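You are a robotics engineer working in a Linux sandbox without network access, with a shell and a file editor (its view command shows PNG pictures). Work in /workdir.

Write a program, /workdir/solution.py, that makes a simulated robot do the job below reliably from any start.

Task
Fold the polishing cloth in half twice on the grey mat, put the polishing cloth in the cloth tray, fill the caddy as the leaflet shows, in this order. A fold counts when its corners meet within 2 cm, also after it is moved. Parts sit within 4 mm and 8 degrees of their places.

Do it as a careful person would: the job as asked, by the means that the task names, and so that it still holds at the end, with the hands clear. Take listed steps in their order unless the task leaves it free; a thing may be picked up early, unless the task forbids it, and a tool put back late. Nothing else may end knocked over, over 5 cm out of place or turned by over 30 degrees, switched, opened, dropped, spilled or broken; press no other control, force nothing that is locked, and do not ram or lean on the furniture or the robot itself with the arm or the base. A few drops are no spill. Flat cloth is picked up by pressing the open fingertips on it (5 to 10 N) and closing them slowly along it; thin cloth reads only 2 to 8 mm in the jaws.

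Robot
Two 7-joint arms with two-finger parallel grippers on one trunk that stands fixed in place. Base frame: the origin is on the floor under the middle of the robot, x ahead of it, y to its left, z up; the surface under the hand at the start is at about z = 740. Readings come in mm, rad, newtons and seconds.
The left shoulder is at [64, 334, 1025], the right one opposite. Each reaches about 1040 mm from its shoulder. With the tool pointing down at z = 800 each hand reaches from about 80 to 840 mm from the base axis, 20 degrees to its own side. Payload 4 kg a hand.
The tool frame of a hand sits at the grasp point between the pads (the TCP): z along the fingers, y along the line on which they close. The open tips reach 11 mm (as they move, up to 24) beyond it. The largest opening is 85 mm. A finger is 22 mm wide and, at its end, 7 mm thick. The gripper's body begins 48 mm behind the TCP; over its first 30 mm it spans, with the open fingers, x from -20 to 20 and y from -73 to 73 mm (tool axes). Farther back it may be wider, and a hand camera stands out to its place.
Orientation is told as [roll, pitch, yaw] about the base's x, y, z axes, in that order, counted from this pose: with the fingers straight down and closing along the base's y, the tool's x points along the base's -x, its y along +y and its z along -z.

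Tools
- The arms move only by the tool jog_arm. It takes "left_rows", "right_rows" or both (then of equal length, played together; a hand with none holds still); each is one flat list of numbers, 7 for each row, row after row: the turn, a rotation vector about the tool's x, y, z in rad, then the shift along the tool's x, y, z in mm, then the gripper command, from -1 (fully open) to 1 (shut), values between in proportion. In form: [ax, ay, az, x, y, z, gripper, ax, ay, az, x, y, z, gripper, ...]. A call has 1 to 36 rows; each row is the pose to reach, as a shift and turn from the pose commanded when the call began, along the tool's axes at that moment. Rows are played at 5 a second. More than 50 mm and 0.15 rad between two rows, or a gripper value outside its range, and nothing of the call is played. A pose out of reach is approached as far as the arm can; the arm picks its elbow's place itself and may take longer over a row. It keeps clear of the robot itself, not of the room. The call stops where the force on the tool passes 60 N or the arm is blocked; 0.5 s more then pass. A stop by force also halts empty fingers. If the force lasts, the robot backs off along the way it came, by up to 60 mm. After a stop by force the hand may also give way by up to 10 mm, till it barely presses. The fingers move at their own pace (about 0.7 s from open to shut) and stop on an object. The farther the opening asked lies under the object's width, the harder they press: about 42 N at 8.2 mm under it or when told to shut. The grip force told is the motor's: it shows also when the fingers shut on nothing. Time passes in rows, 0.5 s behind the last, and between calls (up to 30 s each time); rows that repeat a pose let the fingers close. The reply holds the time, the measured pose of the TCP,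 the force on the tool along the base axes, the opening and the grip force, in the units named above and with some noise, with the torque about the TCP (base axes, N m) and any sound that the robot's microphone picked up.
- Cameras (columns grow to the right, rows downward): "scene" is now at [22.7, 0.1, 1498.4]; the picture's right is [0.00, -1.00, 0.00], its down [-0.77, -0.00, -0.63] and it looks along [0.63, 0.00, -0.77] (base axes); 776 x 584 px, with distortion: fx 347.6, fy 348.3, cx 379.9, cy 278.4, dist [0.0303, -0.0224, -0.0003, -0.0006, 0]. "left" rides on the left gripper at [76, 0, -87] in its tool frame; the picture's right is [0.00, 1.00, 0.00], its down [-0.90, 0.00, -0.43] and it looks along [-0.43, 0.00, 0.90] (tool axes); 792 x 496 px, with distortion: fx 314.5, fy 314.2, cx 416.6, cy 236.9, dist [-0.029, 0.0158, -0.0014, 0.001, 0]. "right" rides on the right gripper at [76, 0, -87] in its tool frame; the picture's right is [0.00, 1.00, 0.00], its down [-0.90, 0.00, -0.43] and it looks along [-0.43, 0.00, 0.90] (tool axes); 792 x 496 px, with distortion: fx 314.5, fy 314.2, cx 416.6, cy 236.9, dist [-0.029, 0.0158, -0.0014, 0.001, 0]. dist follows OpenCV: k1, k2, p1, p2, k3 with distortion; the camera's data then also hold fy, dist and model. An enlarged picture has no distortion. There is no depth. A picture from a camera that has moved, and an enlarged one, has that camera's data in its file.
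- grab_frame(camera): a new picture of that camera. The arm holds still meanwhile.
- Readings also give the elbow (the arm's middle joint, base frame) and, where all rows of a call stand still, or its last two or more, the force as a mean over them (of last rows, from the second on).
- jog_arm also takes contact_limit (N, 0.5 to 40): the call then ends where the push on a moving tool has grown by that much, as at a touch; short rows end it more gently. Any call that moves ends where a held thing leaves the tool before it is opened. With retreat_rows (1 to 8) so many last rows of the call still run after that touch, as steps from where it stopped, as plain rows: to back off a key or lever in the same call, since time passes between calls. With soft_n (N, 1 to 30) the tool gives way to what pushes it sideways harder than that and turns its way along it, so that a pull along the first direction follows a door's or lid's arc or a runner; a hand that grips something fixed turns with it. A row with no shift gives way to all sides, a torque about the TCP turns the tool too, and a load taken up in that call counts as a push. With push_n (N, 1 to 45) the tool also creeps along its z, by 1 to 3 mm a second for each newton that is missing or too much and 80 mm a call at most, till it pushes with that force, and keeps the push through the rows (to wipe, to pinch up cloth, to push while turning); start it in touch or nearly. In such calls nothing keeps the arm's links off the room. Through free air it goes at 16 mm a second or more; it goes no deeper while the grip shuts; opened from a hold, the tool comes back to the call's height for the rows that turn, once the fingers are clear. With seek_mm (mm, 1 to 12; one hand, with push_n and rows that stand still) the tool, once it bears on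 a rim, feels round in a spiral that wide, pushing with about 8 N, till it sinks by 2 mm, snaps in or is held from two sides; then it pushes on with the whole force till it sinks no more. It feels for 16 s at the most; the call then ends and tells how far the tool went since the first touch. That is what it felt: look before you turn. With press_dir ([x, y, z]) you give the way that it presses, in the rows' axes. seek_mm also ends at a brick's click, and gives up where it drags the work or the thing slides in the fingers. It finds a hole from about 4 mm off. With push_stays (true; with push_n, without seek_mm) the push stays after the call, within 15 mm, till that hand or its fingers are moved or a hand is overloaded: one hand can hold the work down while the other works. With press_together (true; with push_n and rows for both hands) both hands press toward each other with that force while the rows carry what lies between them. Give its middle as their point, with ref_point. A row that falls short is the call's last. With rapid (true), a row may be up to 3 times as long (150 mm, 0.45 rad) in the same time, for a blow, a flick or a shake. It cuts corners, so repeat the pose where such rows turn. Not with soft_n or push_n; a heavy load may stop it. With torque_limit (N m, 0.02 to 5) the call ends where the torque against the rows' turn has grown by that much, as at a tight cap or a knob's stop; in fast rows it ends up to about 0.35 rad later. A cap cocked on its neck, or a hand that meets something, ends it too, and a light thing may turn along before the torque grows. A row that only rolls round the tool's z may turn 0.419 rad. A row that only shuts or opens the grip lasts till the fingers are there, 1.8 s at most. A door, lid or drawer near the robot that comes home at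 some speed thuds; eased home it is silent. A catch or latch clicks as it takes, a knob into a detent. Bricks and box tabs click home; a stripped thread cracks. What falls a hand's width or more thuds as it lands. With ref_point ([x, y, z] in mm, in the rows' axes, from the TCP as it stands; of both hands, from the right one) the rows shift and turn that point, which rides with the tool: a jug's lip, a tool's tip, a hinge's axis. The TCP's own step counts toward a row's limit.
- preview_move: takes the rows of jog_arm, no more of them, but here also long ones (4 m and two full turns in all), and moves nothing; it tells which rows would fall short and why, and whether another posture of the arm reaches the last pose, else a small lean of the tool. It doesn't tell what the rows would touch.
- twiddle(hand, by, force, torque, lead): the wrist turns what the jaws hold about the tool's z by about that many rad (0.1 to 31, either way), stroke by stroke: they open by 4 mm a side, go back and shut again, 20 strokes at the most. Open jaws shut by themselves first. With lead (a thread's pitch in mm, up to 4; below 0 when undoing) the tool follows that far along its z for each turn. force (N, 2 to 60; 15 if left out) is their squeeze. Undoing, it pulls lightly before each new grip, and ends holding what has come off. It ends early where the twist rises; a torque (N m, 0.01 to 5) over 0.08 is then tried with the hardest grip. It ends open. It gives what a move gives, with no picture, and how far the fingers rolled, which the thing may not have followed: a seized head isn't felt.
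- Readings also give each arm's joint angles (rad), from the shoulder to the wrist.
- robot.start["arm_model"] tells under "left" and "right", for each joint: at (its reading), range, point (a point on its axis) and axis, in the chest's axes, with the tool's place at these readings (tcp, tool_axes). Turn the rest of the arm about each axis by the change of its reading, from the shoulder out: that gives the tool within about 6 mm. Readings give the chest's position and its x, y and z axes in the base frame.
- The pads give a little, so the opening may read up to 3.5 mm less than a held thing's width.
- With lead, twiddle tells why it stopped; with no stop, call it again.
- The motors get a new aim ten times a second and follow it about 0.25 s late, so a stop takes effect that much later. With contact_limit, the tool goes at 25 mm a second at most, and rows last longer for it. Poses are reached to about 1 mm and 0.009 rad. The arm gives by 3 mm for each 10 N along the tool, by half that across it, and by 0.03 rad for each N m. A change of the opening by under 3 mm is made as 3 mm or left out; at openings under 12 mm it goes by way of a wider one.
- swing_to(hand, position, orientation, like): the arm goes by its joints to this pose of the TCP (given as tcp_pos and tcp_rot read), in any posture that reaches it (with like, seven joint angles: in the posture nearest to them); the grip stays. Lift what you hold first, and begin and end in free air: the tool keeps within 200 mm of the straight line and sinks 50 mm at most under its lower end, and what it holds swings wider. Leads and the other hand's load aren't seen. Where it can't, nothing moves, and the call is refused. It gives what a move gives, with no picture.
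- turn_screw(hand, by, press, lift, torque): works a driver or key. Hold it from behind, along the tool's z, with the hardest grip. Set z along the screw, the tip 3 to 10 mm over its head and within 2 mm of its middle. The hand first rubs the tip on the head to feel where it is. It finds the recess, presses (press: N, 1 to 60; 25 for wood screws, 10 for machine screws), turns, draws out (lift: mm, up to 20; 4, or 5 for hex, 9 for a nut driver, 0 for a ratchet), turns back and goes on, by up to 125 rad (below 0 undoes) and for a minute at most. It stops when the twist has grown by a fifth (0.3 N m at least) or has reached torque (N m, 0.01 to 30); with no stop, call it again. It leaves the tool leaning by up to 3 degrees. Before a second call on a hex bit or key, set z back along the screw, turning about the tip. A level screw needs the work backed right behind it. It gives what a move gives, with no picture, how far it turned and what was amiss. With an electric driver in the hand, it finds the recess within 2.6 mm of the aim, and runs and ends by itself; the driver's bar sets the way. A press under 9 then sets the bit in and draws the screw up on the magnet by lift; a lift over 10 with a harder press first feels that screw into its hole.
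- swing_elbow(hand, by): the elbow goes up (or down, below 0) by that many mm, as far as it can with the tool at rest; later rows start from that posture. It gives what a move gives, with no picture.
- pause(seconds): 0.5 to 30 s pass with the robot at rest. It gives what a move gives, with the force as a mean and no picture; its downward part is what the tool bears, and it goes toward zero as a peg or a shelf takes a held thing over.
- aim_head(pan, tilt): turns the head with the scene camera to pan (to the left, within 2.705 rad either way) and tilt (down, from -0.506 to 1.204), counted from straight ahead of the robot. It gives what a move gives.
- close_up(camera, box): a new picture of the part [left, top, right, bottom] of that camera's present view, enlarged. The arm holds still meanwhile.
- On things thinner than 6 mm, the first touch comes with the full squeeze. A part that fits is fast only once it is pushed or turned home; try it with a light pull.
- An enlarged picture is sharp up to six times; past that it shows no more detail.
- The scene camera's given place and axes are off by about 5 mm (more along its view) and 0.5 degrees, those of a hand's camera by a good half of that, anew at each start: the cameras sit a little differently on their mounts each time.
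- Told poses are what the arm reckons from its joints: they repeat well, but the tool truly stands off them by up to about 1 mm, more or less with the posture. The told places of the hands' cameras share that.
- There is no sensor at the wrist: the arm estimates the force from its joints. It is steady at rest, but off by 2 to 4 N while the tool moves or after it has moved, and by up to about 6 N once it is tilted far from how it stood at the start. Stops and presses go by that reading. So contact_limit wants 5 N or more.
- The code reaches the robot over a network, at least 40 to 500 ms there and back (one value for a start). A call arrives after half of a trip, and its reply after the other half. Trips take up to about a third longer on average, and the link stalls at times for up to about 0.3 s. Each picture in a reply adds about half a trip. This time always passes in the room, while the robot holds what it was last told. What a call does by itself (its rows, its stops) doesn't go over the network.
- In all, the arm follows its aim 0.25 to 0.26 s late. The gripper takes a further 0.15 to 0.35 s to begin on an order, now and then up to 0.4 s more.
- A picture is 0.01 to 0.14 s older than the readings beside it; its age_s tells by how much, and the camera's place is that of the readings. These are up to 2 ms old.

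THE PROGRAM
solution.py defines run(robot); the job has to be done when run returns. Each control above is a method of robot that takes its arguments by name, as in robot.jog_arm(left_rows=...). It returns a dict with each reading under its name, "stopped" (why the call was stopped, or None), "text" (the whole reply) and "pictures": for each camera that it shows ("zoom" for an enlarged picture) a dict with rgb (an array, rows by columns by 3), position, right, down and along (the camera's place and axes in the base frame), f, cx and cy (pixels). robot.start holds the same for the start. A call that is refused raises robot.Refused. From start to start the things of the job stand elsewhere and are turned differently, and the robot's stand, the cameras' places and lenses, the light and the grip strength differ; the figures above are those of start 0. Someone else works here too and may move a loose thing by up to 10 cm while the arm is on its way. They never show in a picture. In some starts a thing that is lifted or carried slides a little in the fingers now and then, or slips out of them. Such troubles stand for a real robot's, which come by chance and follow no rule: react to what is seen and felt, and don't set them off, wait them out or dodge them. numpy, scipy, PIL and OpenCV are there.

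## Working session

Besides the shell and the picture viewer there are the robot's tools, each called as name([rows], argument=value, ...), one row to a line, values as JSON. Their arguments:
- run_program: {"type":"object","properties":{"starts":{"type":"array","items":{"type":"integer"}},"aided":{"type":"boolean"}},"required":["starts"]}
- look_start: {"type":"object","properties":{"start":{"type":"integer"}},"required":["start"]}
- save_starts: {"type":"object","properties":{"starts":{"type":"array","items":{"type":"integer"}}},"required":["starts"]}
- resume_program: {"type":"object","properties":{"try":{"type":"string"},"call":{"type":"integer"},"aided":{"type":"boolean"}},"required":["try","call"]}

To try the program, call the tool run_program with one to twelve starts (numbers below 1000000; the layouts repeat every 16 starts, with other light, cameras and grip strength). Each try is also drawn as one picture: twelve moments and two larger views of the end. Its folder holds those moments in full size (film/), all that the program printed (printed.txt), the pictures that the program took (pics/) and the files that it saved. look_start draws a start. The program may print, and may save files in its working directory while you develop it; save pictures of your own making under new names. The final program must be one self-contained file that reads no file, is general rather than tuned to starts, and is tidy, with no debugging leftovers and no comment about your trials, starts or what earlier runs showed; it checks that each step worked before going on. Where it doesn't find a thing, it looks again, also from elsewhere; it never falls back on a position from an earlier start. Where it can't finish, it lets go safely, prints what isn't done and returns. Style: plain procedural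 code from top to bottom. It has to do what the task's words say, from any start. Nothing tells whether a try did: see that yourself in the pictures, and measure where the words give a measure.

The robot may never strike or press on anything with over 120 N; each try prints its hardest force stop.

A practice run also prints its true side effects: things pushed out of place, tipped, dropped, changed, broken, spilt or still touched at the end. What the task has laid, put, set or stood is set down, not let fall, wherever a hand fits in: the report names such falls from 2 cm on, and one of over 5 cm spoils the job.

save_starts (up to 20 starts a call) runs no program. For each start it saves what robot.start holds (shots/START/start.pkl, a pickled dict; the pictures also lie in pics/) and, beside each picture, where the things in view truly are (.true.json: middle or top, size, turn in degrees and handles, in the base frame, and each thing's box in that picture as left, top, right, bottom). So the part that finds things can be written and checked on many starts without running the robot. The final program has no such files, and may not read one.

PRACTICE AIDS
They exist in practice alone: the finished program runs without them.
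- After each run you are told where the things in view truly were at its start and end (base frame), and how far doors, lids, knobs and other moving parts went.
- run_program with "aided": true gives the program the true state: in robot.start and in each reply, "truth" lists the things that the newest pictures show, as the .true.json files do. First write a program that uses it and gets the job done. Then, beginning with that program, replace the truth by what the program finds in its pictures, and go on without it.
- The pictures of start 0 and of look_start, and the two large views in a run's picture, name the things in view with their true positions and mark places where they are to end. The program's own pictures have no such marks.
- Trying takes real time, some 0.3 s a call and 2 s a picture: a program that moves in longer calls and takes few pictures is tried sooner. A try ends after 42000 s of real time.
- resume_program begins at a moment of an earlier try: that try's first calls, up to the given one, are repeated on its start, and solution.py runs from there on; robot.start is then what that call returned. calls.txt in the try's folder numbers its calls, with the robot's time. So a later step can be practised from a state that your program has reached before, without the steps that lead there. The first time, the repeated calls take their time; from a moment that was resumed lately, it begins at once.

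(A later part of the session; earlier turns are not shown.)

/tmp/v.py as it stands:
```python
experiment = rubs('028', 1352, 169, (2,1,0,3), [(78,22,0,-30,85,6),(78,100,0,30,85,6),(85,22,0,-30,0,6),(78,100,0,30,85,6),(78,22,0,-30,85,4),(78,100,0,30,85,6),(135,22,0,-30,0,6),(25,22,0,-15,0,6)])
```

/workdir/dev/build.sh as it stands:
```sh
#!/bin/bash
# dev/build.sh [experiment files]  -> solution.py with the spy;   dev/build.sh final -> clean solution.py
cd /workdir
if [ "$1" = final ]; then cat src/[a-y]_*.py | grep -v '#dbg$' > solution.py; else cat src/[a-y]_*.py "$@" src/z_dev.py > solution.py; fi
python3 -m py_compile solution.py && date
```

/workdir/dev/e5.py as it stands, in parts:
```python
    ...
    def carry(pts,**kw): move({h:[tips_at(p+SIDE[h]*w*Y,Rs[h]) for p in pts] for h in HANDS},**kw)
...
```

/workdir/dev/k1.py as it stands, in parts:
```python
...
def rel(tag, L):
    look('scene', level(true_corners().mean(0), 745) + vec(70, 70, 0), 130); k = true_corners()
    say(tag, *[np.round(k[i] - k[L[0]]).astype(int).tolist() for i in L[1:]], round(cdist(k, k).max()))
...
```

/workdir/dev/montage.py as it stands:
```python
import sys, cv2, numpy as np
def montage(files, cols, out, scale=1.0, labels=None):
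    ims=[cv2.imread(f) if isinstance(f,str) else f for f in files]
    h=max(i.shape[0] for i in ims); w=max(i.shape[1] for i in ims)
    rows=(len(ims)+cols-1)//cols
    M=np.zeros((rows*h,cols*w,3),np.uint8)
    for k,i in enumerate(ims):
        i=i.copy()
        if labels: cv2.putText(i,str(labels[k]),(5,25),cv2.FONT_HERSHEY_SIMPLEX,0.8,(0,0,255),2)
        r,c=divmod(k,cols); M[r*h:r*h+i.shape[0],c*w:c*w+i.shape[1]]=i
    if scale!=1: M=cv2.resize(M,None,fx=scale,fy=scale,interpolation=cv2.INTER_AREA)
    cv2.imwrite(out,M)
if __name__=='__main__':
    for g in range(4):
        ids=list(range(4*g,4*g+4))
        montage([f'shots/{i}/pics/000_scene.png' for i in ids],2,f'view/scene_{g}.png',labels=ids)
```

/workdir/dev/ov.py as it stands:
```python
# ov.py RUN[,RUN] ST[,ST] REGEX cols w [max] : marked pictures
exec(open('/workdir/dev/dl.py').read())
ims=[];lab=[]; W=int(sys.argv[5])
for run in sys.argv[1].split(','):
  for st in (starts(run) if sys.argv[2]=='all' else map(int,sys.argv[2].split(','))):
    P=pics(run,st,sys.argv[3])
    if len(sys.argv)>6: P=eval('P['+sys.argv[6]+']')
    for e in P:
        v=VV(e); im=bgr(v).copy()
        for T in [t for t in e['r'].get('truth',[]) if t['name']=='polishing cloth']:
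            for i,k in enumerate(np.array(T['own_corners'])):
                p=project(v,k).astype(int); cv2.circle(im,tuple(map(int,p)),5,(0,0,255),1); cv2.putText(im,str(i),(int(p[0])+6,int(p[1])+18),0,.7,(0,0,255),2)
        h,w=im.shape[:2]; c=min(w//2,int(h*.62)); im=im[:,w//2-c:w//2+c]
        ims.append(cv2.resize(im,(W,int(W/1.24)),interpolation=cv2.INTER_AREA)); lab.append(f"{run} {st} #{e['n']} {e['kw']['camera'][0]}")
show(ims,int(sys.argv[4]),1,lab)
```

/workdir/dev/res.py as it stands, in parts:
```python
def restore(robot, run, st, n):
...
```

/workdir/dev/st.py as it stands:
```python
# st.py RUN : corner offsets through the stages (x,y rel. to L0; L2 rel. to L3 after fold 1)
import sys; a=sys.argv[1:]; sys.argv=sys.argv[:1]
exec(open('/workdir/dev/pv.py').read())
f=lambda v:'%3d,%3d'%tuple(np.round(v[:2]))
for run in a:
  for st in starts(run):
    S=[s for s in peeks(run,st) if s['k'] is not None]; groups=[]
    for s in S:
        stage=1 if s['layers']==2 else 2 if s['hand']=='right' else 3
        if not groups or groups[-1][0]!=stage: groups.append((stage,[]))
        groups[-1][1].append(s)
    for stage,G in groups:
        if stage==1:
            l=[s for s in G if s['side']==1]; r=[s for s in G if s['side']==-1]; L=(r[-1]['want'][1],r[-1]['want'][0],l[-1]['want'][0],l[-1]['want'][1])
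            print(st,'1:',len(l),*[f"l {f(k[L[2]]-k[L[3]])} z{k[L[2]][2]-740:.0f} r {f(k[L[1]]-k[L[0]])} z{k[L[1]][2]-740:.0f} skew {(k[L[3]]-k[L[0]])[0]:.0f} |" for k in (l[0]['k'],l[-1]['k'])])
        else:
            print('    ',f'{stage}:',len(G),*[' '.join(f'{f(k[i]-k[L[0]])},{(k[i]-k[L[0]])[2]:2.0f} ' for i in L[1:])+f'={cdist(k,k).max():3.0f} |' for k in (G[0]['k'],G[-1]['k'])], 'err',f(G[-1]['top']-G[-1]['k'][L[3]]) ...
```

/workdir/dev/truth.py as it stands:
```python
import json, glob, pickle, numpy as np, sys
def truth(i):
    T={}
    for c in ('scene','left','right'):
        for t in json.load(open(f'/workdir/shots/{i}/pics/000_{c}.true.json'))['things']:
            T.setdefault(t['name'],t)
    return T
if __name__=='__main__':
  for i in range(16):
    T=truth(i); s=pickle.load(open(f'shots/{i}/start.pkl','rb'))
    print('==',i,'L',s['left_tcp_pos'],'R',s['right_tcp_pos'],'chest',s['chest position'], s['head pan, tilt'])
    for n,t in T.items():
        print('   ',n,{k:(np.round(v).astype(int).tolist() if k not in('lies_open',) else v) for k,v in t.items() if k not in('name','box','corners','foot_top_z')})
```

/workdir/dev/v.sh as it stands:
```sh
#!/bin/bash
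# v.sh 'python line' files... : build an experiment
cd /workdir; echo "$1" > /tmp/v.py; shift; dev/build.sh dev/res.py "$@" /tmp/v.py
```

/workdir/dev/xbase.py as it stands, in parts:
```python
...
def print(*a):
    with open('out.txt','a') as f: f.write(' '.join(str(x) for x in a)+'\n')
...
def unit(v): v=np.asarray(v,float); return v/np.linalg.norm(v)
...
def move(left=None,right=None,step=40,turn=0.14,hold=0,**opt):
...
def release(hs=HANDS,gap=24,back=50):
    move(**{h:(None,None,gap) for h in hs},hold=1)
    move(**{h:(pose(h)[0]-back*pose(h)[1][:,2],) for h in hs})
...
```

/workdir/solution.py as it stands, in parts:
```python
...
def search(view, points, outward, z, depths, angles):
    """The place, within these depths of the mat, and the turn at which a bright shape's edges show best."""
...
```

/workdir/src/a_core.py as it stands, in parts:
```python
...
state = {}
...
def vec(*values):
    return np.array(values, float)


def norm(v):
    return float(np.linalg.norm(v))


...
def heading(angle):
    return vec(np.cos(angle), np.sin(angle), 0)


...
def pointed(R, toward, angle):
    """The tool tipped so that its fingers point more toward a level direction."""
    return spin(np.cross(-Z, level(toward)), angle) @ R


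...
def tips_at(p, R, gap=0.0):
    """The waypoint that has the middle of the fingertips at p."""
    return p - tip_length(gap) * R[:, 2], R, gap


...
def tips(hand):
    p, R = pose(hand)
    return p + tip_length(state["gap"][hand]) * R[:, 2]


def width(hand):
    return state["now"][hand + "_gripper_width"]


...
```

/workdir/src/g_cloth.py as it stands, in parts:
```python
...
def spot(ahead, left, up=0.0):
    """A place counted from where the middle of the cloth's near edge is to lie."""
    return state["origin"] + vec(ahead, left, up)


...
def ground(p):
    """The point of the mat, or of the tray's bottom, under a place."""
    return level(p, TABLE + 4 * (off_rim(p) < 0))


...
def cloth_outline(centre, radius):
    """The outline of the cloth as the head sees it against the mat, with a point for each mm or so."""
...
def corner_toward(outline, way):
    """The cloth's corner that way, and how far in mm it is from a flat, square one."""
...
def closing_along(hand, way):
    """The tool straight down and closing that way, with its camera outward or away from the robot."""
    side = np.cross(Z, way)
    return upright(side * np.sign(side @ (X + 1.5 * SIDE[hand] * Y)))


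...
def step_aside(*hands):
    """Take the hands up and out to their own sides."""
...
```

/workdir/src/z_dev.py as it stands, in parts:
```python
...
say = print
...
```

```bash
cd /workdir; grep -n "calib\|FAILED" runs/028_start1346/out.txt | head -6; grep -n "^#20[3-9]\|^#21[0-6]" runs/028_start1346/out.txt | cut -c1-330; echo; grep -n "calib \|FAILED" runs/028_start1349/out.txt | head -9; grep "^#20[8-9]\|^#21[0-9]" runs/028_start1349/out.txt | cut -c1-330
```

```text
22:#9 [27 65] jog_a go<travel<calibrate |l [417.6,304.5,959.2] F[-1,2,0] w85.3 e[41,332,1445] j0.17 
24:#10 [30 71] jog_a go<travel<calibrate |r [583.5,-332.8,949.4] F[-1,1,-1] w85.3 e[195,-327,1423] j0.59 
25:#11 [30 73] close calibrate_hand_camera<calibrate<get_ready left
27:#12 [30 75] close calibrate_hand_camera<calibrate<get_ready right
29:#13 [30 77] close calibrate<get_ready<succeeds left
31:#14 [30 79] close calibrate<get_ready<succeeds right
365:#203 [440 2552] jog_a folded_outline<put_in_tray<fold_cloth |l [376.4,458.8,940.5] F[0,0,-1] w29.6 e[143,360,1436] j0.53 
366:#204 [440 2554] close find_tray_again<folded_outline<put_in_tray scene
368:#205 [440 2556] close cloth_outline<folded_outline<put_in_tray scene
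373:#206 [443 2561] jog_a go<travel<park |l [300.5,420.6,999.9] F[0,0,-2] w29.6 e[32,328,1445] j0.45 
375:#207 [445 2564] jog_a go<travel<park |r [295.1,-322.0,972.2] F[1,0,-1] w29.9 e[27,-363,1443] j0.32 
376:#208 [446 2566] swing go<travel<park |r [295.4,-322.0,972.1] F[1,0,-1] w29.9 e[28,-362,1443] j0.32 right hand out of reach,approached as far as the arm can: row 1
377:#209 [446 2568] jog_a go<travel<park |r [254.6,-321.8,986.9] F[1,0,0] w29.9 e[-19,-403,1432] j0.27 
378:#210 [448 2570] swing go<travel<park |r [255.1,-321.8,986.7] F[2,0,0] w29.9 e[-18,-401,1432] j0.27 right hand out of reach,approached as far as the arm can: row 1
381:#211 [449 2572] swing go<travel<park |r [255.1,-321.7,986.7] F[2,0,0] w29.9 e[-18,-402,1432] j0.27 right hand out of reach,approached as far as the arm can: row 1
384:#212 [450 2575] swing go<travel<park |r [255.1,-321.7,986.7] F[2,0,0] w29.9 e[-18,-402,1432] j0.27 right hand out of reach,approached as far as the arm can: row 1
387:#213 [451 2577] swing go<travel<park |r [255.1,-321.8,986.7] F[2,0,0] w29.9 e[-18,-402,1432] j0.27 right hand out of reach,approached as far as the arm can: row 1
390:#214 [452 2579] swing go<travel<park |r [255.1,-321.7,986.7] F[2,0,0] w29.9 e[-18,-402,1432] j0.27 right hand out of reach,approached as far as the arm can: row 1
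393:#215 [453 2581] swing go<travel<park |r [255.1,-321.7,986.7] F[2,0,0] w29.9 e[-18,-402,1432] j0.27 right hand out of reach,approached as far as the arm can: row 1
396:#216 [454 2583] swing go<travel<park |r [255.1,-321.7,986.7] F[2,0,0] w29.9 e[-18,-402,1432] j0.27 right hand out of reach,approached as far as the arm can: row 1

40:calib [[617,300,740],[684,-239,768]] [0,0,9] [0.57,-0.55,3.66] 397.78 -489.48
134:FAILED fold_cloth the cloth slipped
387:FAILED fold_cloth the right elbow would come too near the wall
#208 [433 3216] jog_a carry<fold_again<fold_cloth |l [578.8,67.1,771.3] F[0,1,1] w3.2 e[452,362,1174] j0.83 
#209 [436 3262] jog_a sweep<pinch<fold_again |r [501.9,94.3,787.1] F[0,1,2] w53.6 e[245,-35,1262] j1.09 
#210 [438 3292] jog_a sweep<pinch<fold_again |r [502.0,95.1,763.4] F[1,0,5] w54.1 e[250,-30,1250] j1.14 
#211 [440 3332] jog_a sweep<pinch<fold_again |r [500.3,71.2,769.0] F[4,2,10] w3.2 e[248,-42,1267] j1.19 
#212 [444 3404] jog_a carry<fold_again<fold_cloth |l [536.5,-175.5,777.2] F[-1,1,2] w3.2 e[367,142,1243] j1.17 |r [458.0,-184.5,778.2] F[1,2,1] w3.2 e[319,-391,1351] j0.30 
#213 [445 3426] jog_a fold_again<fold_cloth<succeeds |l [536.7,-175.2,780.4] F[0,0,2] w26.4 e[366,143,1245] j1.18 |r [458.4,-184.7,781.1] F[1,2,-1] w26.0 e[317,-389,1353] j0.31 
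#214 [446 3441] jog_a fold_again<fold_cloth<succeeds |l [531.9,-209.3,775.1] F[3,1,-1] w26.4 e[360,119,1230] j1.14 |r [453.5,-219.1,776.9] F[1,0,1] w26.0 e[312,-424,1349] j0.28 
#215 [448 3456] jog_a free_hands<succeeds<attempt |l [532.8,-209.5,866.4] F[2,2,0] w41.1 e[333,131,1275] j1.18 
#216 [450 3465] jog_a free_hands<succeeds<attempt |r [453.3,-219.5,867.2] F[-1,2,-1] w41.1 e[219,-388,1410] j0.35 
#217 [454 3474] jog_a go<travel<park |l [299.8,419.7,1000.9] F[0,-1,-1] w41.1 e[30,338,1444] j0.44 
#218 [456 3480] jog_a go<travel<park |r [214.7,-320.0,999.4] F[1,2,0] w41.1 e[-78,-284,1420] j0.26 
#219 [456 3482] close survey<make_room<succeeds scene
```

```bash
cd /workdir; python3 dev/st.py 028 2>&1 | cut -c1-250; cat dev/dl.py
```

```text
1344 1: 3 l -18,-22 z5 r  19,-15 z10 skew -11 | l   0, -4 z7 r  12, -6 z11 skew -8 |
     2: 2  10,  0,10   11,  3, 7   16, -1,13 = 21 |   4, -4, 6    6,  3, 7    6, -1,12 = 13 | err   0,  0 mem   3, -2
     3: 4   5,  3, 5    6, 17, 5    8, 19, 9 = 22 |   4,  2, 6    5, 14, 5    4,  8,12 = 16 | err   1,  0 mem   0,  1
1345 1: 2 l  -8,-22 z8 r  17, -8 z10 skew -2 | l  -1,-12 z7 r  10, -5 z11 skew 2 |
     2: 1   6, -7, 7   -2,  3, 3    5,  1,13 = 14 |   6, -7, 7   -2,  3, 3    5,  1,13 = 14 | err  -4, -1 mem   2, -1
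     3: 2   7, -3, 7    4,  1, 6   10,  9,14 = 19 |   4, -6, 6   -2, -2, 4   -1,  4,15 = 16 | err   1,  2 mem  -2,  0
1346 1: 2 l  14,-15 z3 r -14, -2 z1 skew 11 | l  -4,-16 z1 r   4,-13 z2 skew 11 |
     2: 2   3,-12, 1   -5, 16,10   -1,  7,12 = 30 |   3,-12, 1   -6, 15, 9   -2,  5,12 = 30 | err  -3, -1 mem  -3, -1
     3: 2   0, -5, 2  -14, 28, 8  -18, 27,11 = 38 |   0, -5, 2   -2, 21, 9    2,  4, 9 = 27 | err  -1, -2 mem   0, -6
1347 1: 6 l -19,-19 z6 r  11, -6 z6 skew -6 | l  -1, -6 z3 r   6,  0 z12 skew 21 |
     2: 1   1,  2, 8    4, -2,10  119,116,11 =167 |   1,  2, 8    4, -2,10  119,116,11 =167 | err -115,-120 mem   0, -3
     3: 3   3,  0, 8    6, -6,11  117,132,14 =177 |  -2,  4, 8   -2,  1,11  118,136,13 =181 | err -121,-137 mem  -2, -1
1348 1: 2 l  -3,-19 z9 r  17,-13 z11 skew 9 | l  -3,-17 z7 r  11,-11 z11 skew 14 |
     2: 3  11, -9,10   -8,  6, 3   -3, 15,17 = 29 |  11,-10,10   -9,  6, 2   -4,  7,15 = 27 | err   2, -8 mem   1, -2
     3: 4  12,  1,10  -15, 29, 0   -9, 31,14 = 40 |  10, -2, 9  -11, 20, 0   -3, 10,13 = 32 | err  -1, -1 mem  -2, -1
1349 1: 7 l -31, 12 z2 r  11, 17 z11 skew 18 | l   6,-15 z6 r   1,-10 z8 skew 28 |
     2: 2  -4, -1, 1  -10, 15,17    7, -6,16 = 27 |  -4,  1, 0  -12, 17,16    2, -6,15 = 27 | err   2, -1 mem   2, -7
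     3: 2  -2, -1, 1  -12, 11,17    5,  4,14 = 24 |  -2, -1, 1  -13, 11,16    0,  3,14 = 23 | err   0, -1 mem  -3, -2
1352 1: 2 l -15,-22 z13 r  22,-12 z11 skew 6 | l  -3, -7 z10 r   9,  1 z12 skew 8 |
     2: 2   3, -1, 6   -2,  8, 6   -1, 12,10 = 16 |   3, -1, 6   -2,  3, 6   -1,  5,12 = 13 | err  -2,  2 mem   0,  1
     3: 4   4,  2, 5   -3, 30, 4    4, 35, 8 = 36 |   3,  2, 6   -3, 16, 3   -1, 10, 9 = 17 | err  -1, -1 mem  -1, -1
1354 1: 2 l  -5,-23 z9 r  17,-10 z11 skew 9 | l  -5,-18 z9 r  14, -9 z12 skew 11 |
     2: 1   7, -5, 8   -2,  5, 4  128,113,13 =171 |   7, -5, 8   -2,  5, 4  128,113,13 =171 | err -130,-109 mem   0,  1
     3: 2   8, -3, 7    9, -1, 8  126,137,15 =187 |   4,  1, 7    2,  4, 7  126,139,15 =188 | err -125,-136 mem  -1,  0
1355 1: 3 l  -8,-13 z1 r   8, -4 z11 skew -13 | l  -4,-12 z2 r  13, -6 z11 skew -12 |
     2: 2   6, -5, 7    6,  2, 7   12,  2,16 = 20 |   6, -5, 7    5,  1, 7    7, -4,16 = 18 | err   1,  1 mem   6, -5
     3: 2   7, -3, 7    9, -4,10   15, -5,17 = 23 |   1, -3, 5   -4, -2, 7   -4,  0,16 = 16 | err   1,  0 mem  -1, -2
1357 1: 3 l -12,-42 z1 r  -9,-12 z16 skew 9 | l   0,-10 z3 r   0, -7 z7 skew 8 |
     2: 2  -3,  0, 5    8, 10,12    4, 12,13 = 18 |  -3, -4, 4    8,  4,11    4,  5,13 = 15 | err  -1,  1 mem   1,  1
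     3: 6  -2,  2, 6   12, 24,11    7, 26,11 = 29 |  -2,  2, 6   12, 23,10    7, 25,11 = 28 | err  -1, -1 mem  -2,  0
1358 1: 2 l  18,-10 z3 r   5, -8 z11 skew 10 | l  -1,-11 z3 r   4, -9 z12 skew 13 |
     2: 3   2, -7, 8    4, 22,12   -4, 15,22 = 29 |   2, -7, 6   -4, 10,12   -2,  1,14 = 19 | err   0,  0 mem   0,  0
     3: 3   0, -4, 9   -5, 11,14  -11, 21,12 = 27 |   6, -8, 5    2, -3,12    0, -1,14 = 14 | err   0, -2 mem   0, -3
1359 1: 4 l -13,-17 z11 r  18, -4 z11 skew 2 | l  -1, -3 z7 r   7, -1 z11 skew 6 |
     2: 2   1,  3, 7    4,  4, 8  108,118,13 =160 |   1,  2, 7    3,  4, 8  108,119,12 =161 | err -109,-120 mem   3, -3
     3: 2   4,  1, 7    7, -1, 7  110,118, 6 =161 |   4,  2, 7    6,  0, 8  112,120, 6 =164 | err -108,-122 mem  -1,  0
import sys,importlib; sys.path.insert(0,'/workdir'); sys.path.insert(0,'/workdir/dev')
import glob
exec(''.join(open(f).read() for f in sorted(glob.glob('/workdir/src/[a-y]_*.py'))),globals())
from logs import load,starts,pic,tr
from montage import montage
from truth import truth
def note(*a): print(*[np.round(x,2) if isinstance(x,(float,np.ndarray)) else x for x in a])
def V(e): return view_of(pic(e))
def bgr(v): return np.ascontiguousarray(v['rgb'][...,::-1])
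def show(ims,cols=3,scale=1,lab=None): montage(ims,cols,'/workdir/view/a.png',scale,lab)
def VV(e):
    v=V(e); f=e.get('fix',{}).get(e['kw']['camera'])
    return develop(corrected(v,f) if f is not None else v)
def pics(run,st,rx):
    import re
    return [e for e in load(run,st) if 'pic' in e and re.search(rx,e['who']+' '+e['kw']['camera'])]
def over(v,name,foot,axis,im=None,col=(255,0,255)):
    im=bgr(v).copy() if im is None else im
    for sh,pr in PARTS[name]['shape']:
        cv2.polylines(im,[cv2.convexHull((project(v,foot+rings(pr)@axes_along(axis).T)*16).astype(np.int32))],True,col,1,cv2.LINE_AA,4)
    return im
def world(st):
    T=truth(st%16); m=vec(*T['grey mat']['top']); state.update(front=m[0]-345,wall=m[1]-458,seated=set(),tried=[],parts={})
    state['leaflet']=vec(m[0]+120,m[1]+35,740),vec(m[0]+120,m[1]-365,740); state['cameras']={'scene':{'place':vec(23,0,1498)}}
    return T
```

```bash
cd /workdir; for s in 1344 1345 1346 1347 1348 1349 1352 1354 1355 1357 1358 1359; do echo "$s $(grep -E '^W 3|^W 2|^depth|^square' runs/028_start$s/out.txt | tr '\n' ';' | cut -c1-260)"; done; cat dev/k3.py
```

```text
1344 depth 148.51;W 2 4.90;W 2 9.50;square [170,159] 376.75 217.63;W 3 3.00;square [167,167] -18.17 -50.97;square [163,164] -23.48 -50.66;
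1345 depth 148.97;W 2 3.10;W 2 4.30;square [160,168] 381.54 219.69;W 3 5.90;square [165,166] -22.94 -47.98;square [165,165] -23.30 -47.66;
1346 depth 149.53;W 2 10.90;W 2 3.10;square [164,169] 375.15 210.41;W 3 7.50;square [169,175] -11.89 -56.14;square [166,164] -12.04 -55.98;
1347 depth 151.29;W 2 4.80;W 2 10.90;square [161,165] 394.64 220.30;W 3 7.10;square [162,170] -21.58 -47.48;square [168,159] -11.17 -51.49;
1348 depth 144.29;W 2 3.30;W 2 3.70;square [164,168] 401.07 221.64;W 3 3.30;square [174,172] -8.89 -50.11;square [163,168] -21.14 -49.78;
1349 depth 150.77;W 2 3.20;W 2 3.20;depth 136.16;W 2 3.60;W 2 3.60;square [161,173] 390.57 219.39;W 3 2.70;square [163,169] -21.92 -46.94;square [163,169] -22.08 -45.90;
1352 depth 149.88;W 2 6.40;W 2 5.30;square [161,164] 384.40 222.42;W 3 2.80;square [175,162] -19.26 -52.67;square [163,162] -19.56 -53.18;
1354 depth 148.39;W 2 8.30;W 2 11.50;square [162,170] 390.33 220.47;W 3 4.80;square [161,172] -25.70 -47.19;square [161,169] -21.94 -48.06;
1355 depth 152.54;W 2 3.70;W 2 4.10;square [156,170] 378.08 221.14;W 3 5.40;square [170,161] -23.90 -47.08;square [163,162] -25.57 -45.44;
1357 depth 146.91;W 2 6.10;W 2 5.10;square [159,172] 375.47 216.25;W 3 6.50;square [172,176] -17.68 -42.62;
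1358 depth 148.20;W 2 12.10;W 2 11.70;square [164,168] 376.02 211.48;W 3 10.80;square [168,164] -15.20 -51.77;square [163,163] -25.48 -46.21;
1359 depth 151.05;W 2 5.20;W 2 10.70;square [156,170] 382.21 221.92;W 3 4.40;square [160,174] -22.25 -50.64;square [161,173] -17.41 -51.49;

def rub2(place, shift, gap, z, step=8):
    R = upright(-Y)
    def w(share, up): return tips_at(ground(place) + share * shift + (z + up) * Z, R, gap)
    move({"left": [w(0, 50), w(0, 30)]}, step=48)
    move({"left": [w(0, 12), w(0, 0), w(0, 0), w(1, 0)]}, step=step, hold=1); F = state['now']['left_wrist_force'][2]
    move({"left": [w(1, 17), w(1, 50)]}, step=45); return F
def rubs(run, st, n, L, seq):
    def experiment(robot):
        restore(robot, run, st, n)
        draw_into_tray(cloth_outline(spot(80, 130), 280)); rel('in', L)
        for x, y, dx, dy, gap, z in seq:
            F = rub2(true_corners()[L[3]] + vec(x, y, 0), vec(dx, dy, 0), gap, z)
            rel(f'{x} {y} by {dx} {dy} gap {gap} z {z} F {F}', L); say('   L0', true_corners()[L[0]])
    return experiment
```

```bash
cd /workdir; python3 dev/ov.py 028 1344,1345,1348,1352,1355,1358 'cloth_outline<folded_outline' 4 400 '0:2' 
```

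```text
(no output)
```

View /workdir/view/a.png

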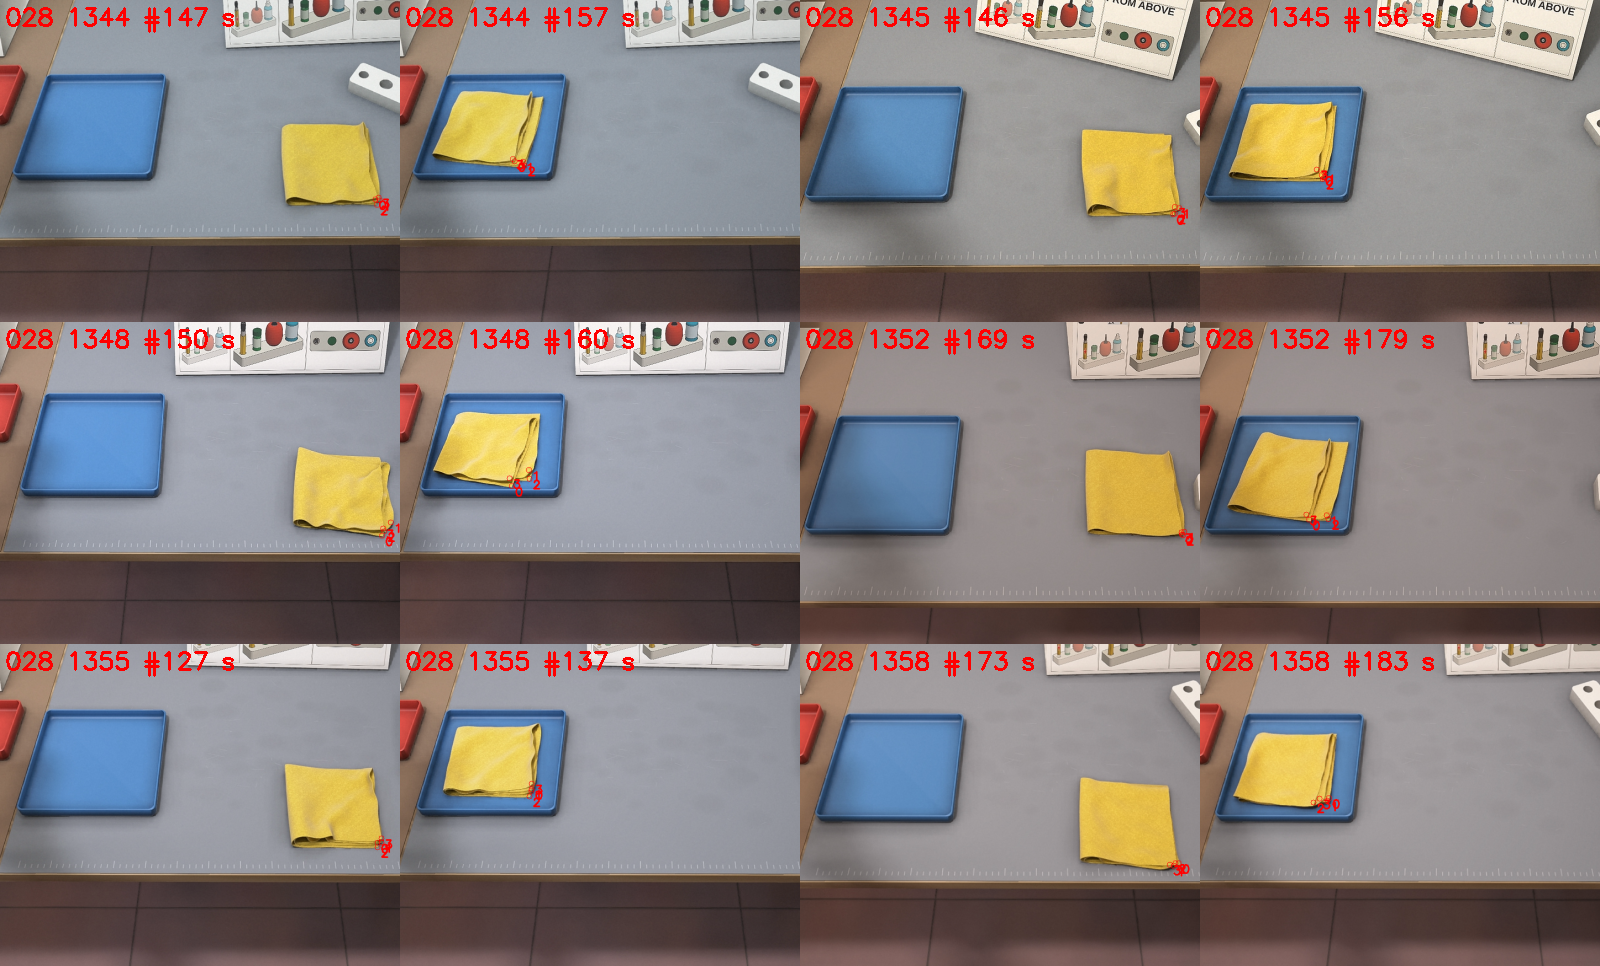

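```bash
cd /workdir; cat dev/k1.py; cat > dev/k4.py <<'EOF'

def omega(hand, centre, along, gap, z, steps=6):
    R = closing_along(hand, along)
    at = lambda opening, up=0: tips_at(ground(centre) + (z + up) * Z, R, opening)
    move({hand: [at(gap, 100), at(gap, 26)]}, step=48)
    move({hand: at(gap)}, step=6, hold=1, contact_limit=22); F = state['now'][hand + '_wrist_force'][2]
    move({hand: [at(o) for o in np.linspace(gap, 0, steps + 1)[1:]]}, hold=2)
    say('F', F, 'W', width(hand)); state['pinching'][hand] = gap
def transfer3(run, st, n, L, inset=8, gap=45, z=2, tilt=0.5, back=0):
    def experiment(robot):
        restore(robot, run, st, n)
        outline = cloth_outline(spot(80, 130), 280); rel('before', L)
        far, near = (corner_toward(outline, Y + side * X)[0] for side in (1, -1))
        crease = outline[np.argmin(np.linalg.norm(outline - (far + near) / 2 + (5 - back) * X, axis=1))]
        along = unit(far - near)
        omega('left', crease + inset * np.cross(along, Z), along, gap, z); rel('pinched', L)
        left = heading(state["tray turn"] + np.pi / 2)
        R, end = pointed(closing_along("left", np.cross(left, Z)), -left, tilt), state["tray"] + (90 - inset) * left + back * X
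        way = [tips("left") + vec(20, 10, 30), end - 190 * left + 70 * Z, end - 60 * left + 70 * Z, end + 16 * Z]
        carry({"left": [(p, R) for p in way]}, step=25, hold=1); rel('carried', L)
        release("left"); step_aside('left'); rel('in', L)
    return experiment
EOF
dev/v.sh "experiment = transfer3('028', 1352, 169, (2,1,0,3))" dev/k1.py dev/k4.py
```

```text
def sweep2(grips, gap_more, drop, cap, press, steps=7):
    above, down, shut = {}, {}, {}
    for hand, (edge, inward, bite) in grips.items():
        R0, gap = closing_along(hand, inward), bite + gap_more
        stretch = level(edge + bite * inward - SHOULDER[hand])
        lean = np.clip((norm(stretch) - 705) / 250, 0.15 * (OTHER[hand] in state["pinching"] and R0[0, 0] > 0.95), 0.2)
        def at(opening, height=0):
            tilt = min(drop / (opening + 7), cap)
            R = pointed(R0, inward, tilt); R = pointed(R, R[:, 0], lean * np.sign(stretch @ R[:, 0]))
            up = height - press + 10 * lean + (opening / 2 + 7) * np.sin(tilt)
            return tips_at(ground(edge) + (bite - opening / 2) * inward + up * Z, R, opening)
        above[hand], down[hand] = [at(gap, 100)] * bool(norm(tips(hand) - edge) > 60) + [at(gap, 30)], at(gap)
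        shut[hand] = [at(opening) for opening in np.linspace(gap, 0, steps)[1:]]
    move(above, step=48); move(down, step=6, hold=1, contact_limit=22)
    F = [state['now'][hand + '_wrist_force'][2] for hand in grips]
    move(shut, hold=2)
    say('F', F, [state['now'][hand + '_wrist_force'][2] for hand in grips], 'W', [width(hand) for hand in grips])
    state["pinching"].update({hand: bite for hand, (_, _, bite) in grips.items()})
def rel(tag, L):
    look('scene', level(true_corners().mean(0), 745) + vec(70, 70, 0), 130); k = true_corners()
    say(tag, *[np.round(k[i] - k[L[0]]).astype(int).tolist() for i in L[1:]], round(cdist(k, k).max()))
def transfer(run, st, n, L, bite, *a):
    def experiment(robot):
        restore(robot, run, st, n)
        outline = cloth_outline(spot(80, 130), 280); k = true_corners(); say('before', *[(k[i] - k[L[0]]).astype(int).tolist() for i in L[1:]])
        far, near = (corner_toward(outline, Y + side * X)[0] for side in (1, -1))
        crease = outline[np.argmin(np.linalg.norm(outline - (far + near) / 2 + 5 * X, axis=1))]
        sweep2({"left": (crease, np.cross(unit(far - near), Z), bite)}, *a)
        left = heading(state["tray turn"] + np.pi / 2)
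        R, end = pointed(closing_along("left", left), -left, 0.5), state["tray"] + (95 - bite) * left
        way = [tips("left") + vec(20, 10, 30), end - 190 * left + 70 * Z, end - 60 * left + 70 * Z, end + 20 * Z]
        carry({"left": [(p, R) for p in way[:2]]}, step=25); rel('lifted', L)
        carry({"left": [(p, R) for p in way[2:]]}, step=25, hold=1); rel('laid', L)
        release("left"); move({"left": (spot(-20, 480, 200), upright(X))}); rel('end', L)
    return experiment
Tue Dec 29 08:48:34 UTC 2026
```

resume_program(try="028_start1352", call=169, aided=true)

```text
start 1352: the program ran to its end; ended at 385 s after 8 calls; force stops 0; side effects: none; picture: runs/035_start1352/film.png
truly, at the start (base frame, mm): polishing cloth middle [412.0, -34.0, 760.0], its own corners [[500.0, -40.0, 747.0], [452.0, -116.0, 741.0], [325.0, -32.0, 741.0], [425.0, 73.0, 741.0]], 24% lying open; grey mat top [598.0, -85.0, 740.0], turned -90.0 degrees; tray top [468.0, 250.0, 744.0], turned -90.0 degrees; four-hole caddy middle [412.0, -268.0, 754.0], turned 172.0 degrees; cleaner bottle middle [476.0, -525.0, 796.0], turned -143.0 degrees; dust blower middle [633.0, -353.0, 804.0], turned -52.0 degrees; swab tube middle [603.0, -209.0, 782.0], turned 22.0 degrees; lens brush middle [318.0, -409.0, 748.0], turned 84.0 degrees; caddy leaflet middle [789.0, -287.0, 873.0], turned -89.0 degrees; cloth tray middle [468.0, 250.0, 751.0], turned -90.0 degrees
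truly, at the end (base frame, mm): polishing cloth middle [433.0, -168.0, 744.0], its own corners [[350.0, -234.0, 748.0], [354.0, -238.0, 748.0], [351.0, -237.0, 742.0], [352.0, -220.0, 752.0]], 26% lying open; tray top [468.0, 250.0, 744.0], turned -90.0 degrees; four-hole caddy middle [411.0, -378.0, 754.0], turned 172.0 degrees; cleaner bottle middle [476.0, -525.0, 796.0], turned -143.0 degrees; dust blower middle [615.0, -367.0, 804.0], turned -52.0 degrees; swab tube middle [515.0, -345.0, 782.0], turned 22.0 degrees; lens brush middle [318.0, -409.0, 748.0], turned 84.0 degrees; cloth tray middle [468.0, 250.0, 751.0], turned -90.0 degrees; caddy leaflet middle [789.0, -287.0, 873.0], turned -89.0 degrees
before [3, -1, 6] [-2, 3, 6] [-1, 5, 12] 13
F 7.3 W 8.1
pinched [2, 0, 6] [-2, 4, 6] [-2, 17, 11] 20
n
    try: (globals().get('experiment') or main_run)(Spy(robot))
         ~~~~~~~~~~~~~~~~~~~~~~~~~~~~~~~~~~~~~~~~~^^^^^^^^^^^^
  File "solution.py", line 1847, in experiment
    carry({"left": [(p, R) for p in way]}, step=25, hold=1); rel('carried', L)
    ~~~~~^^^^^^^^^^^^^^^^^^^^^^^^^^^^^^^^^^^^^^^^^^^^^^^^^^
  File "solution.py", line 1265, in carry
    need(all(width(hand) > 0.7 for hand in ways), "the cloth slipped")
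    ~~~~^^^^^^^^^^^^^^^^^^^^^^^^^^^^^^^^^^^^^^^^^^^^^^^^^^^^^^^^^^^^^^
  File "solution.py", line 66, in need
    raise Failed(trouble)
<run_path>.Failed: the cloth slipped
```

```bash
cd /workdir; python3 dev/ov.py 035 1352 'rel' 2 600; grep "^#" runs/035_start1352/out.txt | cut -c1-200; dev/v.sh "experiment = transfer3('028', 1352, 169, (2,1,0,3), inset=4, gap=64, z=-1)" dev/k1.py dev/k4.py
```

```text
#1 [0 3] grab_ restore<experiment scene
#2 [0 6] close cloth_outline<experiment scene
#3 [0 10] close rel<experiment scene
#4 [372 25] jog_a omega<experiment |l [430.5,-99.5,787.8] F[1,-2,0] w44.8 e[176,-4,1252] j0.97 
#5 [374 49] jog_a omega<experiment |l [430.9,-100.5,765.9] F[0,0,7] w45.1 e[181,-10,1242] j1.01 
#6 [382 251] jog_a omega<experiment |l [432.2,-100.0,767.9] F[3,0,8] w8.1 e[180,-9,1243] j1.01 
#7 [382 261] close rel<experiment scene
#8 [384 298] jog_a carry<experiment |l [450.4,-80.3,789.7] F[0,-1,0] w0.0 e[260,102,1317] j0.77 stopped in row 4 (left hand): the held thing left the tool; the commanded pose is now the measured one
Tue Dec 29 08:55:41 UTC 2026
```

View /workdir/view/a.png

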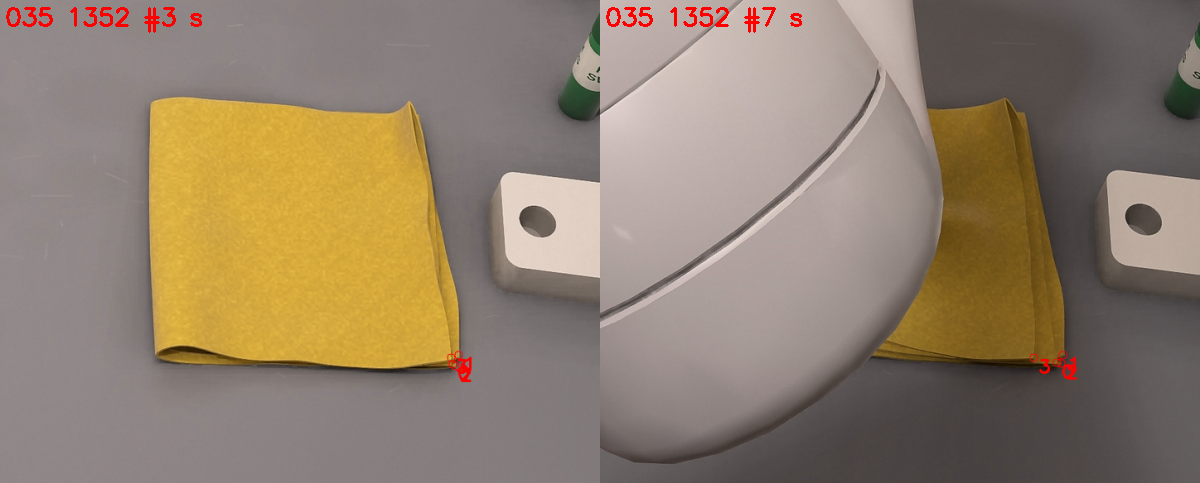

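resume_program(try="028_start1352", call=169, aided=true)

```text
start 1352: the program ran to its end; ended at 397 s after 13 calls; force stops 0; side effects: none; picture: runs/036_start1352/film.png
truly, at the start (base frame, mm): polishing cloth middle [412.0, -34.0, 760.0], its own corners [[500.0, -40.0, 747.0], [452.0, -116.0, 741.0], [325.0, -32.0, 741.0], [425.0, 73.0, 741.0]], 24% lying open; grey mat top [598.0, -85.0, 740.0], turned -90.0 degrees; tray top [468.0, 250.0, 744.0], turned -90.0 degrees; four-hole caddy middle [412.0, -268.0, 754.0], turned 172.0 degrees; cleaner bottle middle [476.0, -525.0, 796.0], turned -143.0 degrees; dust blower middle [633.0, -353.0, 804.0], turned -52.0 degrees; swab tube middle [603.0, -209.0, 782.0], turned 22.0 degrees; lens brush middle [318.0, -409.0, 748.0], turned 84.0 degrees; caddy leaflet middle [789.0, -287.0, 873.0], turned -89.0 degrees; cloth tray middle [468.0, 250.0, 751.0], turned -90.0 degrees
truly, at the end (base frame, mm): polishing cloth middle [470.0, 252.0, 751.0], its own corners [[409.0, 164.0, 752.0], [413.0, 163.0, 752.0], [411.0, 164.0, 746.0], [401.0, 202.0, 754.0]], 26% lying open; grey mat top [598.0, -85.0, 740.0], turned -90.0 degrees; tray top [468.0, 250.0, 744.0], turned -90.0 degrees; four-hole caddy middle [411.0, -378.0, 754.0], turned 172.0 degrees; cleaner bottle middle [476.0, -525.0, 796.0], turned -143.0 degrees; dust blower middle [615.0, -367.0, 804.0], turned -52.0 degrees; swab tube middle [515.0, -345.0, 782.0], turned 22.0 degrees; lens brush middle [318.0, -409.0, 748.0], turned 84.0 degrees; cloth tray middle [468.0, 250.0, 751.0], turned -90.0 degrees; scrap tray middle [538.0, 480.0, 754.0], turned -90.0 degrees; caddy leaflet middle [789.0, -287.0, 873.0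], turned -89.0 degrees
before [3, -1, 6] [-2, 3, 6] [-1, 5, 12] 13
F 12.2 W 6.7
pinched [3, -1, 6] [-1, 3, 7] [4, 21, 10] 24
carried [2, -1, 6] [-2, 0, 6] [-11, 35, 9] 38
in [2, -1, 6] [-2, 0, 6] [-10, 38, 8] 41
```

```bash
cd /workdir; for r in 029 030 031 032 033; do echo "== $r $(grep '^experiment = ' runs/${r}_start1352/solution.py)"; cut -c1-120 runs/${r}_start1352/printed.txt | head -12; done; cat dev/k2.py
```

```text
== 029 experiment = transfer('028', 1352, 169, (2,1,0,3), 28, 16, 6.5, 0.3, 3.5)
before [3, -1, 6] [-2, 3, 6] [-1, 5, 12]
F [9.6] [12.3] W [7.6]
lifted [3, 0, 6] [13, 17, 5] [14, 20, 7] 25
laid [4, 1, 5] [13, 19, 5] [14, 22, 7] 27
end [4, 1, 5] [13, 19, 5] [14, 22, 7] 27
== 030 experiment = transfer2('028', 1352, 169, (2,1,0,3), lambda e,i: scoop(e,i,0.85,42,22,100), 0.85, True)
before [3, -1, 6] [-2, 3, 6] [-1, 5, 12]
F [5.2, 0.6] W 3.9 None
held [3, -1, 6] [-2, 8, 6] [-2, 12, 10] 16
lifted [3, -1, 6] [5, 15, 6] [5, 21, 7] 23
end [3, -1, 4] [5, 17, 5] [6, 24, 8] 26
== 031 experiment = transfer2('028', 1352, 169, (2,1,0,3), lambda e,i: scoop(e,i,0.5,46,25,100), 0.6)
before [3, -1, 6] [-2, 3, 6] [-1, 5, 12]
F [4.1, 1.2] W 6.7 None
held [3, -1, 6] [0, 6, 7] [1, 10, 11] 15
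lifted [4, -1, 6] [7, 8, 7] [8, 11, 9] 16
== 032 experiment = transfer2('028', 1352, 169, (2,1,0,3), lambda e,i: scoop(e,i,0.5,46,35,105), 0.6, True)
before [3, -1, 6] [-2, 3, 6] [-1, 5, 12]
F [4.6, 0.8] W 5.6 None
held [3, -1, 6] [-1, 8, 6] [3, 13, 11] 17
lifted [4, -1, 6] [3, 20, 5] [6, 25, 6] 26
end [4, 3, 5] [1, 25, 4] [3, 33, 10] 35
== 033 experiment = transfer2('028', 1352, 169, (2,1,0,3), lambda e,i: scoop(e,i,0.35,40,30,100), 0.5)
before [3, -1, 6] [-2, 3, 6] [-1, 5, 12]
F [5.5, 1.5] W 5.6 None
held [3, -1, 6] [-1, 10, 6] [3, 13, 10] 17
lifted [4, 2, 5] [4, 20, 4] [7, 23, 5] 25

def scoop(edge, inward, tilt, gap, push, pin, rise=0, press=1.0):
    R = pointed(closing_along("left", inward), inward, tilt)
    def at(depth, opening, up):
        return tips_at(ground(edge) + (depth + opening / 2 * np.cos(tilt)) * inward + (up + (opening / 2 + 7) * np.sin(tilt)) * Z, R, opening)
    if pin:
        P = ground(edge + pin * inward); Rr = slant("right", 0.35)
        move({"right": [tips_at(P + 70 * Z, Rr), tips_at(P + 25 * Z, Rr)], "left": [at(-14, gap, 90), at(-14, gap, 20)]}, step=48)
        move({"right": tips_at(P + 7 * Z, Rr), "left": at(-14, gap, -press)}, step=6, hold=1, contact_limit=22)
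    else:
        move({"left": [at(-14, gap, 90), at(-14, gap, 20)]}, step=48); move({"left": at(-14, gap, -press)}, step=6, hold=1, contact_limit=22)
    F = [state['now'][h + '_wrist_force'][2] for h in HANDS]
    move({"left": at(push, gap, -press)}, step=8); look('scene', edge + 40 * inward, 100)
    move({"left": [at(push, o, -press + rise * (1 - o / gap)) for o in np.linspace(gap, 0, 5)[1:]]}, hold=2)
    say('F', F, 'W', width('left'), state['now']['stopped']); state["pinching"]["left"] = push
    if pin: move({"right": [(state["aim"]["right"][0] + 25 * Z,), (state["aim"]["right"][0] + vec(0, -60, 90),)]})
def transfer2(run, st, n, L, grab, slope=0.5, full=False):
    def experiment(robot):
        restore(robot, run, st, n)
        outline = cloth_outline(spot(80, 130), 280); k = true_corners(); say('before', *[(k[i] - k[L[0]]).astype(int).tolist() for i in L[1:]])
        far, near = (corner_toward(outline, Y + side * X)[0] for side in (1, -1))
        crease = outline[np.argmin(np.linalg.norm(outline - (far + near) / 2 + 5 * X, axis=1))]
        grab(crease, np.cross(unit(far - near), Z)); rel('held', L)
        left = heading(state["tray turn"] + np.pi / 2)
        R, end = pointed(closing_along("left", left), -left, slope), state["tray"] + 67 * left
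        way = [tips("left") + vec(5, 10, 30), end - 190 * left + 70 * Z, end - 60 * left + 70 * Z, end + 20 * Z]
        carry({"left": [(p, R) for p in way[:2]]}, step=25); rel('lifted', L)
        if full:
            carry({"left": [(p, R) for p in way[2:]]}, step=25, hold=1)
            release("left"); move({"left": (spot(-20, 480, 200), upright(X))}); rel('end', L)
    return experiment
```

```bash
cd /workdir; python3 dev/st.py 027 2>&1 | cut -c1-150 | grep -v "^1[0-9]* 1:" ; for s in 1157 1171 1193 1204 1224 1244 1255 1275 1293 1310 1327 1334; do echo "$s $(grep -E '^W 3|^W 2|^W 4' runs/027_start$s/out.txt | tr '\n' ';' | cut -c1-260)"; done; grep -n "def draw_into_tray" -A12 runs/027_start1157/solution.py | head -30; grep -n "layers=3\|layers=4" -B4 -A7 runs/027_start1157/solution.py | head -40
```

```text
1157 
1171 W 2 3.60;W 2 3.20;W 3 3.60;
1193 W 2 3.50;W 2 10.20;W 3 10.90;
1204 
1224 W 2 7.20;W 2 4.70;W 3 9.40;
1244 
1255 
1275 W 2 2.70;W 2 12.50;
1293 W 2 6.50;W 2 4.30;W 3 11.10;
1310 W 2 9.80;W 2 2.30;W 3 12.10;
1327 W 2 6.80;W 2 6.80;W 3 3.00;
1334 W 2 4.80;W 2 4.50;W 3 8.30;
1445-    outline = cloth_outline(spot(80, -70), 150)
1446-    far, near = (corner_toward(outline, Y + side * X)[0] for side in (1, -1))
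1447-    inward = np.cross(unit(far - near), Z)
1448-    crease = outline[np.argmin(np.linalg.norm(outline - (far + near) / 2 + 5 * X, axis=1))]
1449:    need(pinch({"left": (crease, inward, bite)}, layers=3), "the fingers missed the folded cloth")
1450-    snap("pinched", spot(80, -70), 150) #dbg
1451-    left = heading(state["tray turn"] + np.pi / 2)
1452-    R, end = pointed(closing_along("left", left), -left, 0.5), state["tray"] + (95 - bite) * left
1453-    way = [tips("left") + vec(20, 10, 30), end - 190 * left + 70 * Z, end - 60 * left + 70 * Z, end + 20 * Z]
1454-    carry({"left": [(p, R) for p in way[:2]]}, step=25) #dbg
1455-    snap("lifted", spot(80, 0), 150); way = way[2:] #dbg
1456-    carry({"left": [(p, R) for p in way]}, step=25, hold=1)
```

```bash
cd /workdir; for r in 026 027; do for d in runs/${r}_start*; do grep -E '^K (lifted|pinched|tray|twice|in|settled|stowed|laid)|^W 3' $d/out.txt | python3 -c "
import sys,re,numpy as np
o=[]
for l in sys.stdin:
    if l[0]=='W': o.append(l.strip()); continue
    k=np.array(eval(re.search(r'\[\[.*\]\]',l).group(0))); o.append(l.split()[1]+' '+' '.join('%d'%v for v in k[:,1]-k[2,1]))
if o: print('$d'[5:], ' | '.join(o))"; done; done | cut -c1-220; grep -n "bite" runs/027_start1157/solution.py | tail -5; grep -c . runs/027_start1171/out.txt; grep "^K" runs/027_start1171/out.txt | cut -c1-20 | tr '\n' ';'
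```

```text
026_start1056 W 3 11.50
026_start1057 W 3 6.00
026_start1060 W 3 4.80
026_start1064 W 3 3.20
026_start1066 W 3 10.30
026_start1067 W 3 9.20
026_start1069 W 3 10.30
026_start1070 W 3 6.00
026_start1071 W 3 10.80
027_start1171 W 3 3.60 | pinched -16 -6 0 -2 | lifted -16 -7 0 0
027_start1193 W 3 10.90 | pinched 7 6 0 2 | lifted 11 6 0 8
027_start1224 W 3 9.40 | pinched -1 6 0 6 | lifted -2 5 0 18
027_start1293 W 3 11.10 | pinched -3 0 0 1 | lifted -3 0 0 13
027_start1310 W 3 12.10 | pinched 0 1 0 -2 | lifted 15 1 0 1
027_start1327 W 3 3.00 | pinched 2 1 0 14 | lifted 12 0 0 26
027_start1334 W 3 8.30 | pinched -10 -4 0 -6 | lifted -9 -2 0 5
1449:    need(pinch({"left": (crease, inward, bite)}, layers=3), "the fingers missed the folded cloth")
1452:    R, end = pointed(closing_along("left", left), -left, 0.5), state["tray"] + (95 - bite) * left
1574:    near, bite, bite3 = (60, 68)[v % 2], (39, 42)[v // 2 % 2], (22, 28, 34)[v % 3]; note('V', near, bite, bite3); state['round'] = state.get('round', 0) + 1
1579:    along = fold_again(corners, near, bite); state['want'] = {-1: (state['want'][1][1], state['want'][-1][1])}
1582:    left = put_in_tray(bite3)
318
K flat [[264,169,51];K peek [[-19,160,4],;K peek [[-19,160,4],;K peek [[-45,135,1],;K peek [[-45,135,1],;K peek [[-3,157,6],[;K peek [[-3,157,6],[;K peek [[-14,153,4],;K peek [[-14,153,4],;K peek [[-2,-156,14];K peek [[2,-177,9],[;K pinched [[1,-177,1;K lifted [[80,109,10;K peek [[84,261,16],;K peek [[80,258,15],;K end [[80,258,15],[;
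```

```bash
cd /workdir; python3 dev/ov.py 028 1347,1354,1359,1344 'cloth_outline<folded_outline|peek<match_top_corner.*right' 4 400 '0:2'; for d in runs/026_start*; do echo "$d $(grep -E '^W 2|^V ' $d/out.txt | tr '\n' ';')"; done;  grep -n "bite" runs/026_start1056/solution.py | tail -4
```

```text
runs/026_start1056 W 2 3.10;W 2 3.60;
runs/026_start1057 W 2 4.80;W 2 5.60;
runs/026_start1058 W 2 12.50;W 2 11.50;
runs/026_start1060 W 2 3.30;W 2 3.90;
runs/026_start1062 
runs/026_start1064 W 2 12.40;W 2 10.00;
runs/026_start1065 
runs/026_start1066 W 2 11.70;W 2 4.80;
runs/026_start1067 W 2 7.10;W 2 4.30;
runs/026_start1069 W 2 11.30;W 2 7.70;
runs/026_start1070 W 2 6.40;W 2 7.20;
runs/026_start1071 W 2 11.20;W 2 4.00;
1118:        stretch = level(edge + bite * inward - SHOULDER[hand])
1123:            reach = bite - opening / 2
1133:    state["pinching"].update({hand: bite for hand, (_, _, bite) in grips.items()})
1144:        grips = {hand: (edge, inward, bite + 3) for hand, (edge, inward, bite) in grips.items() if width(hand) < 0.9}
```

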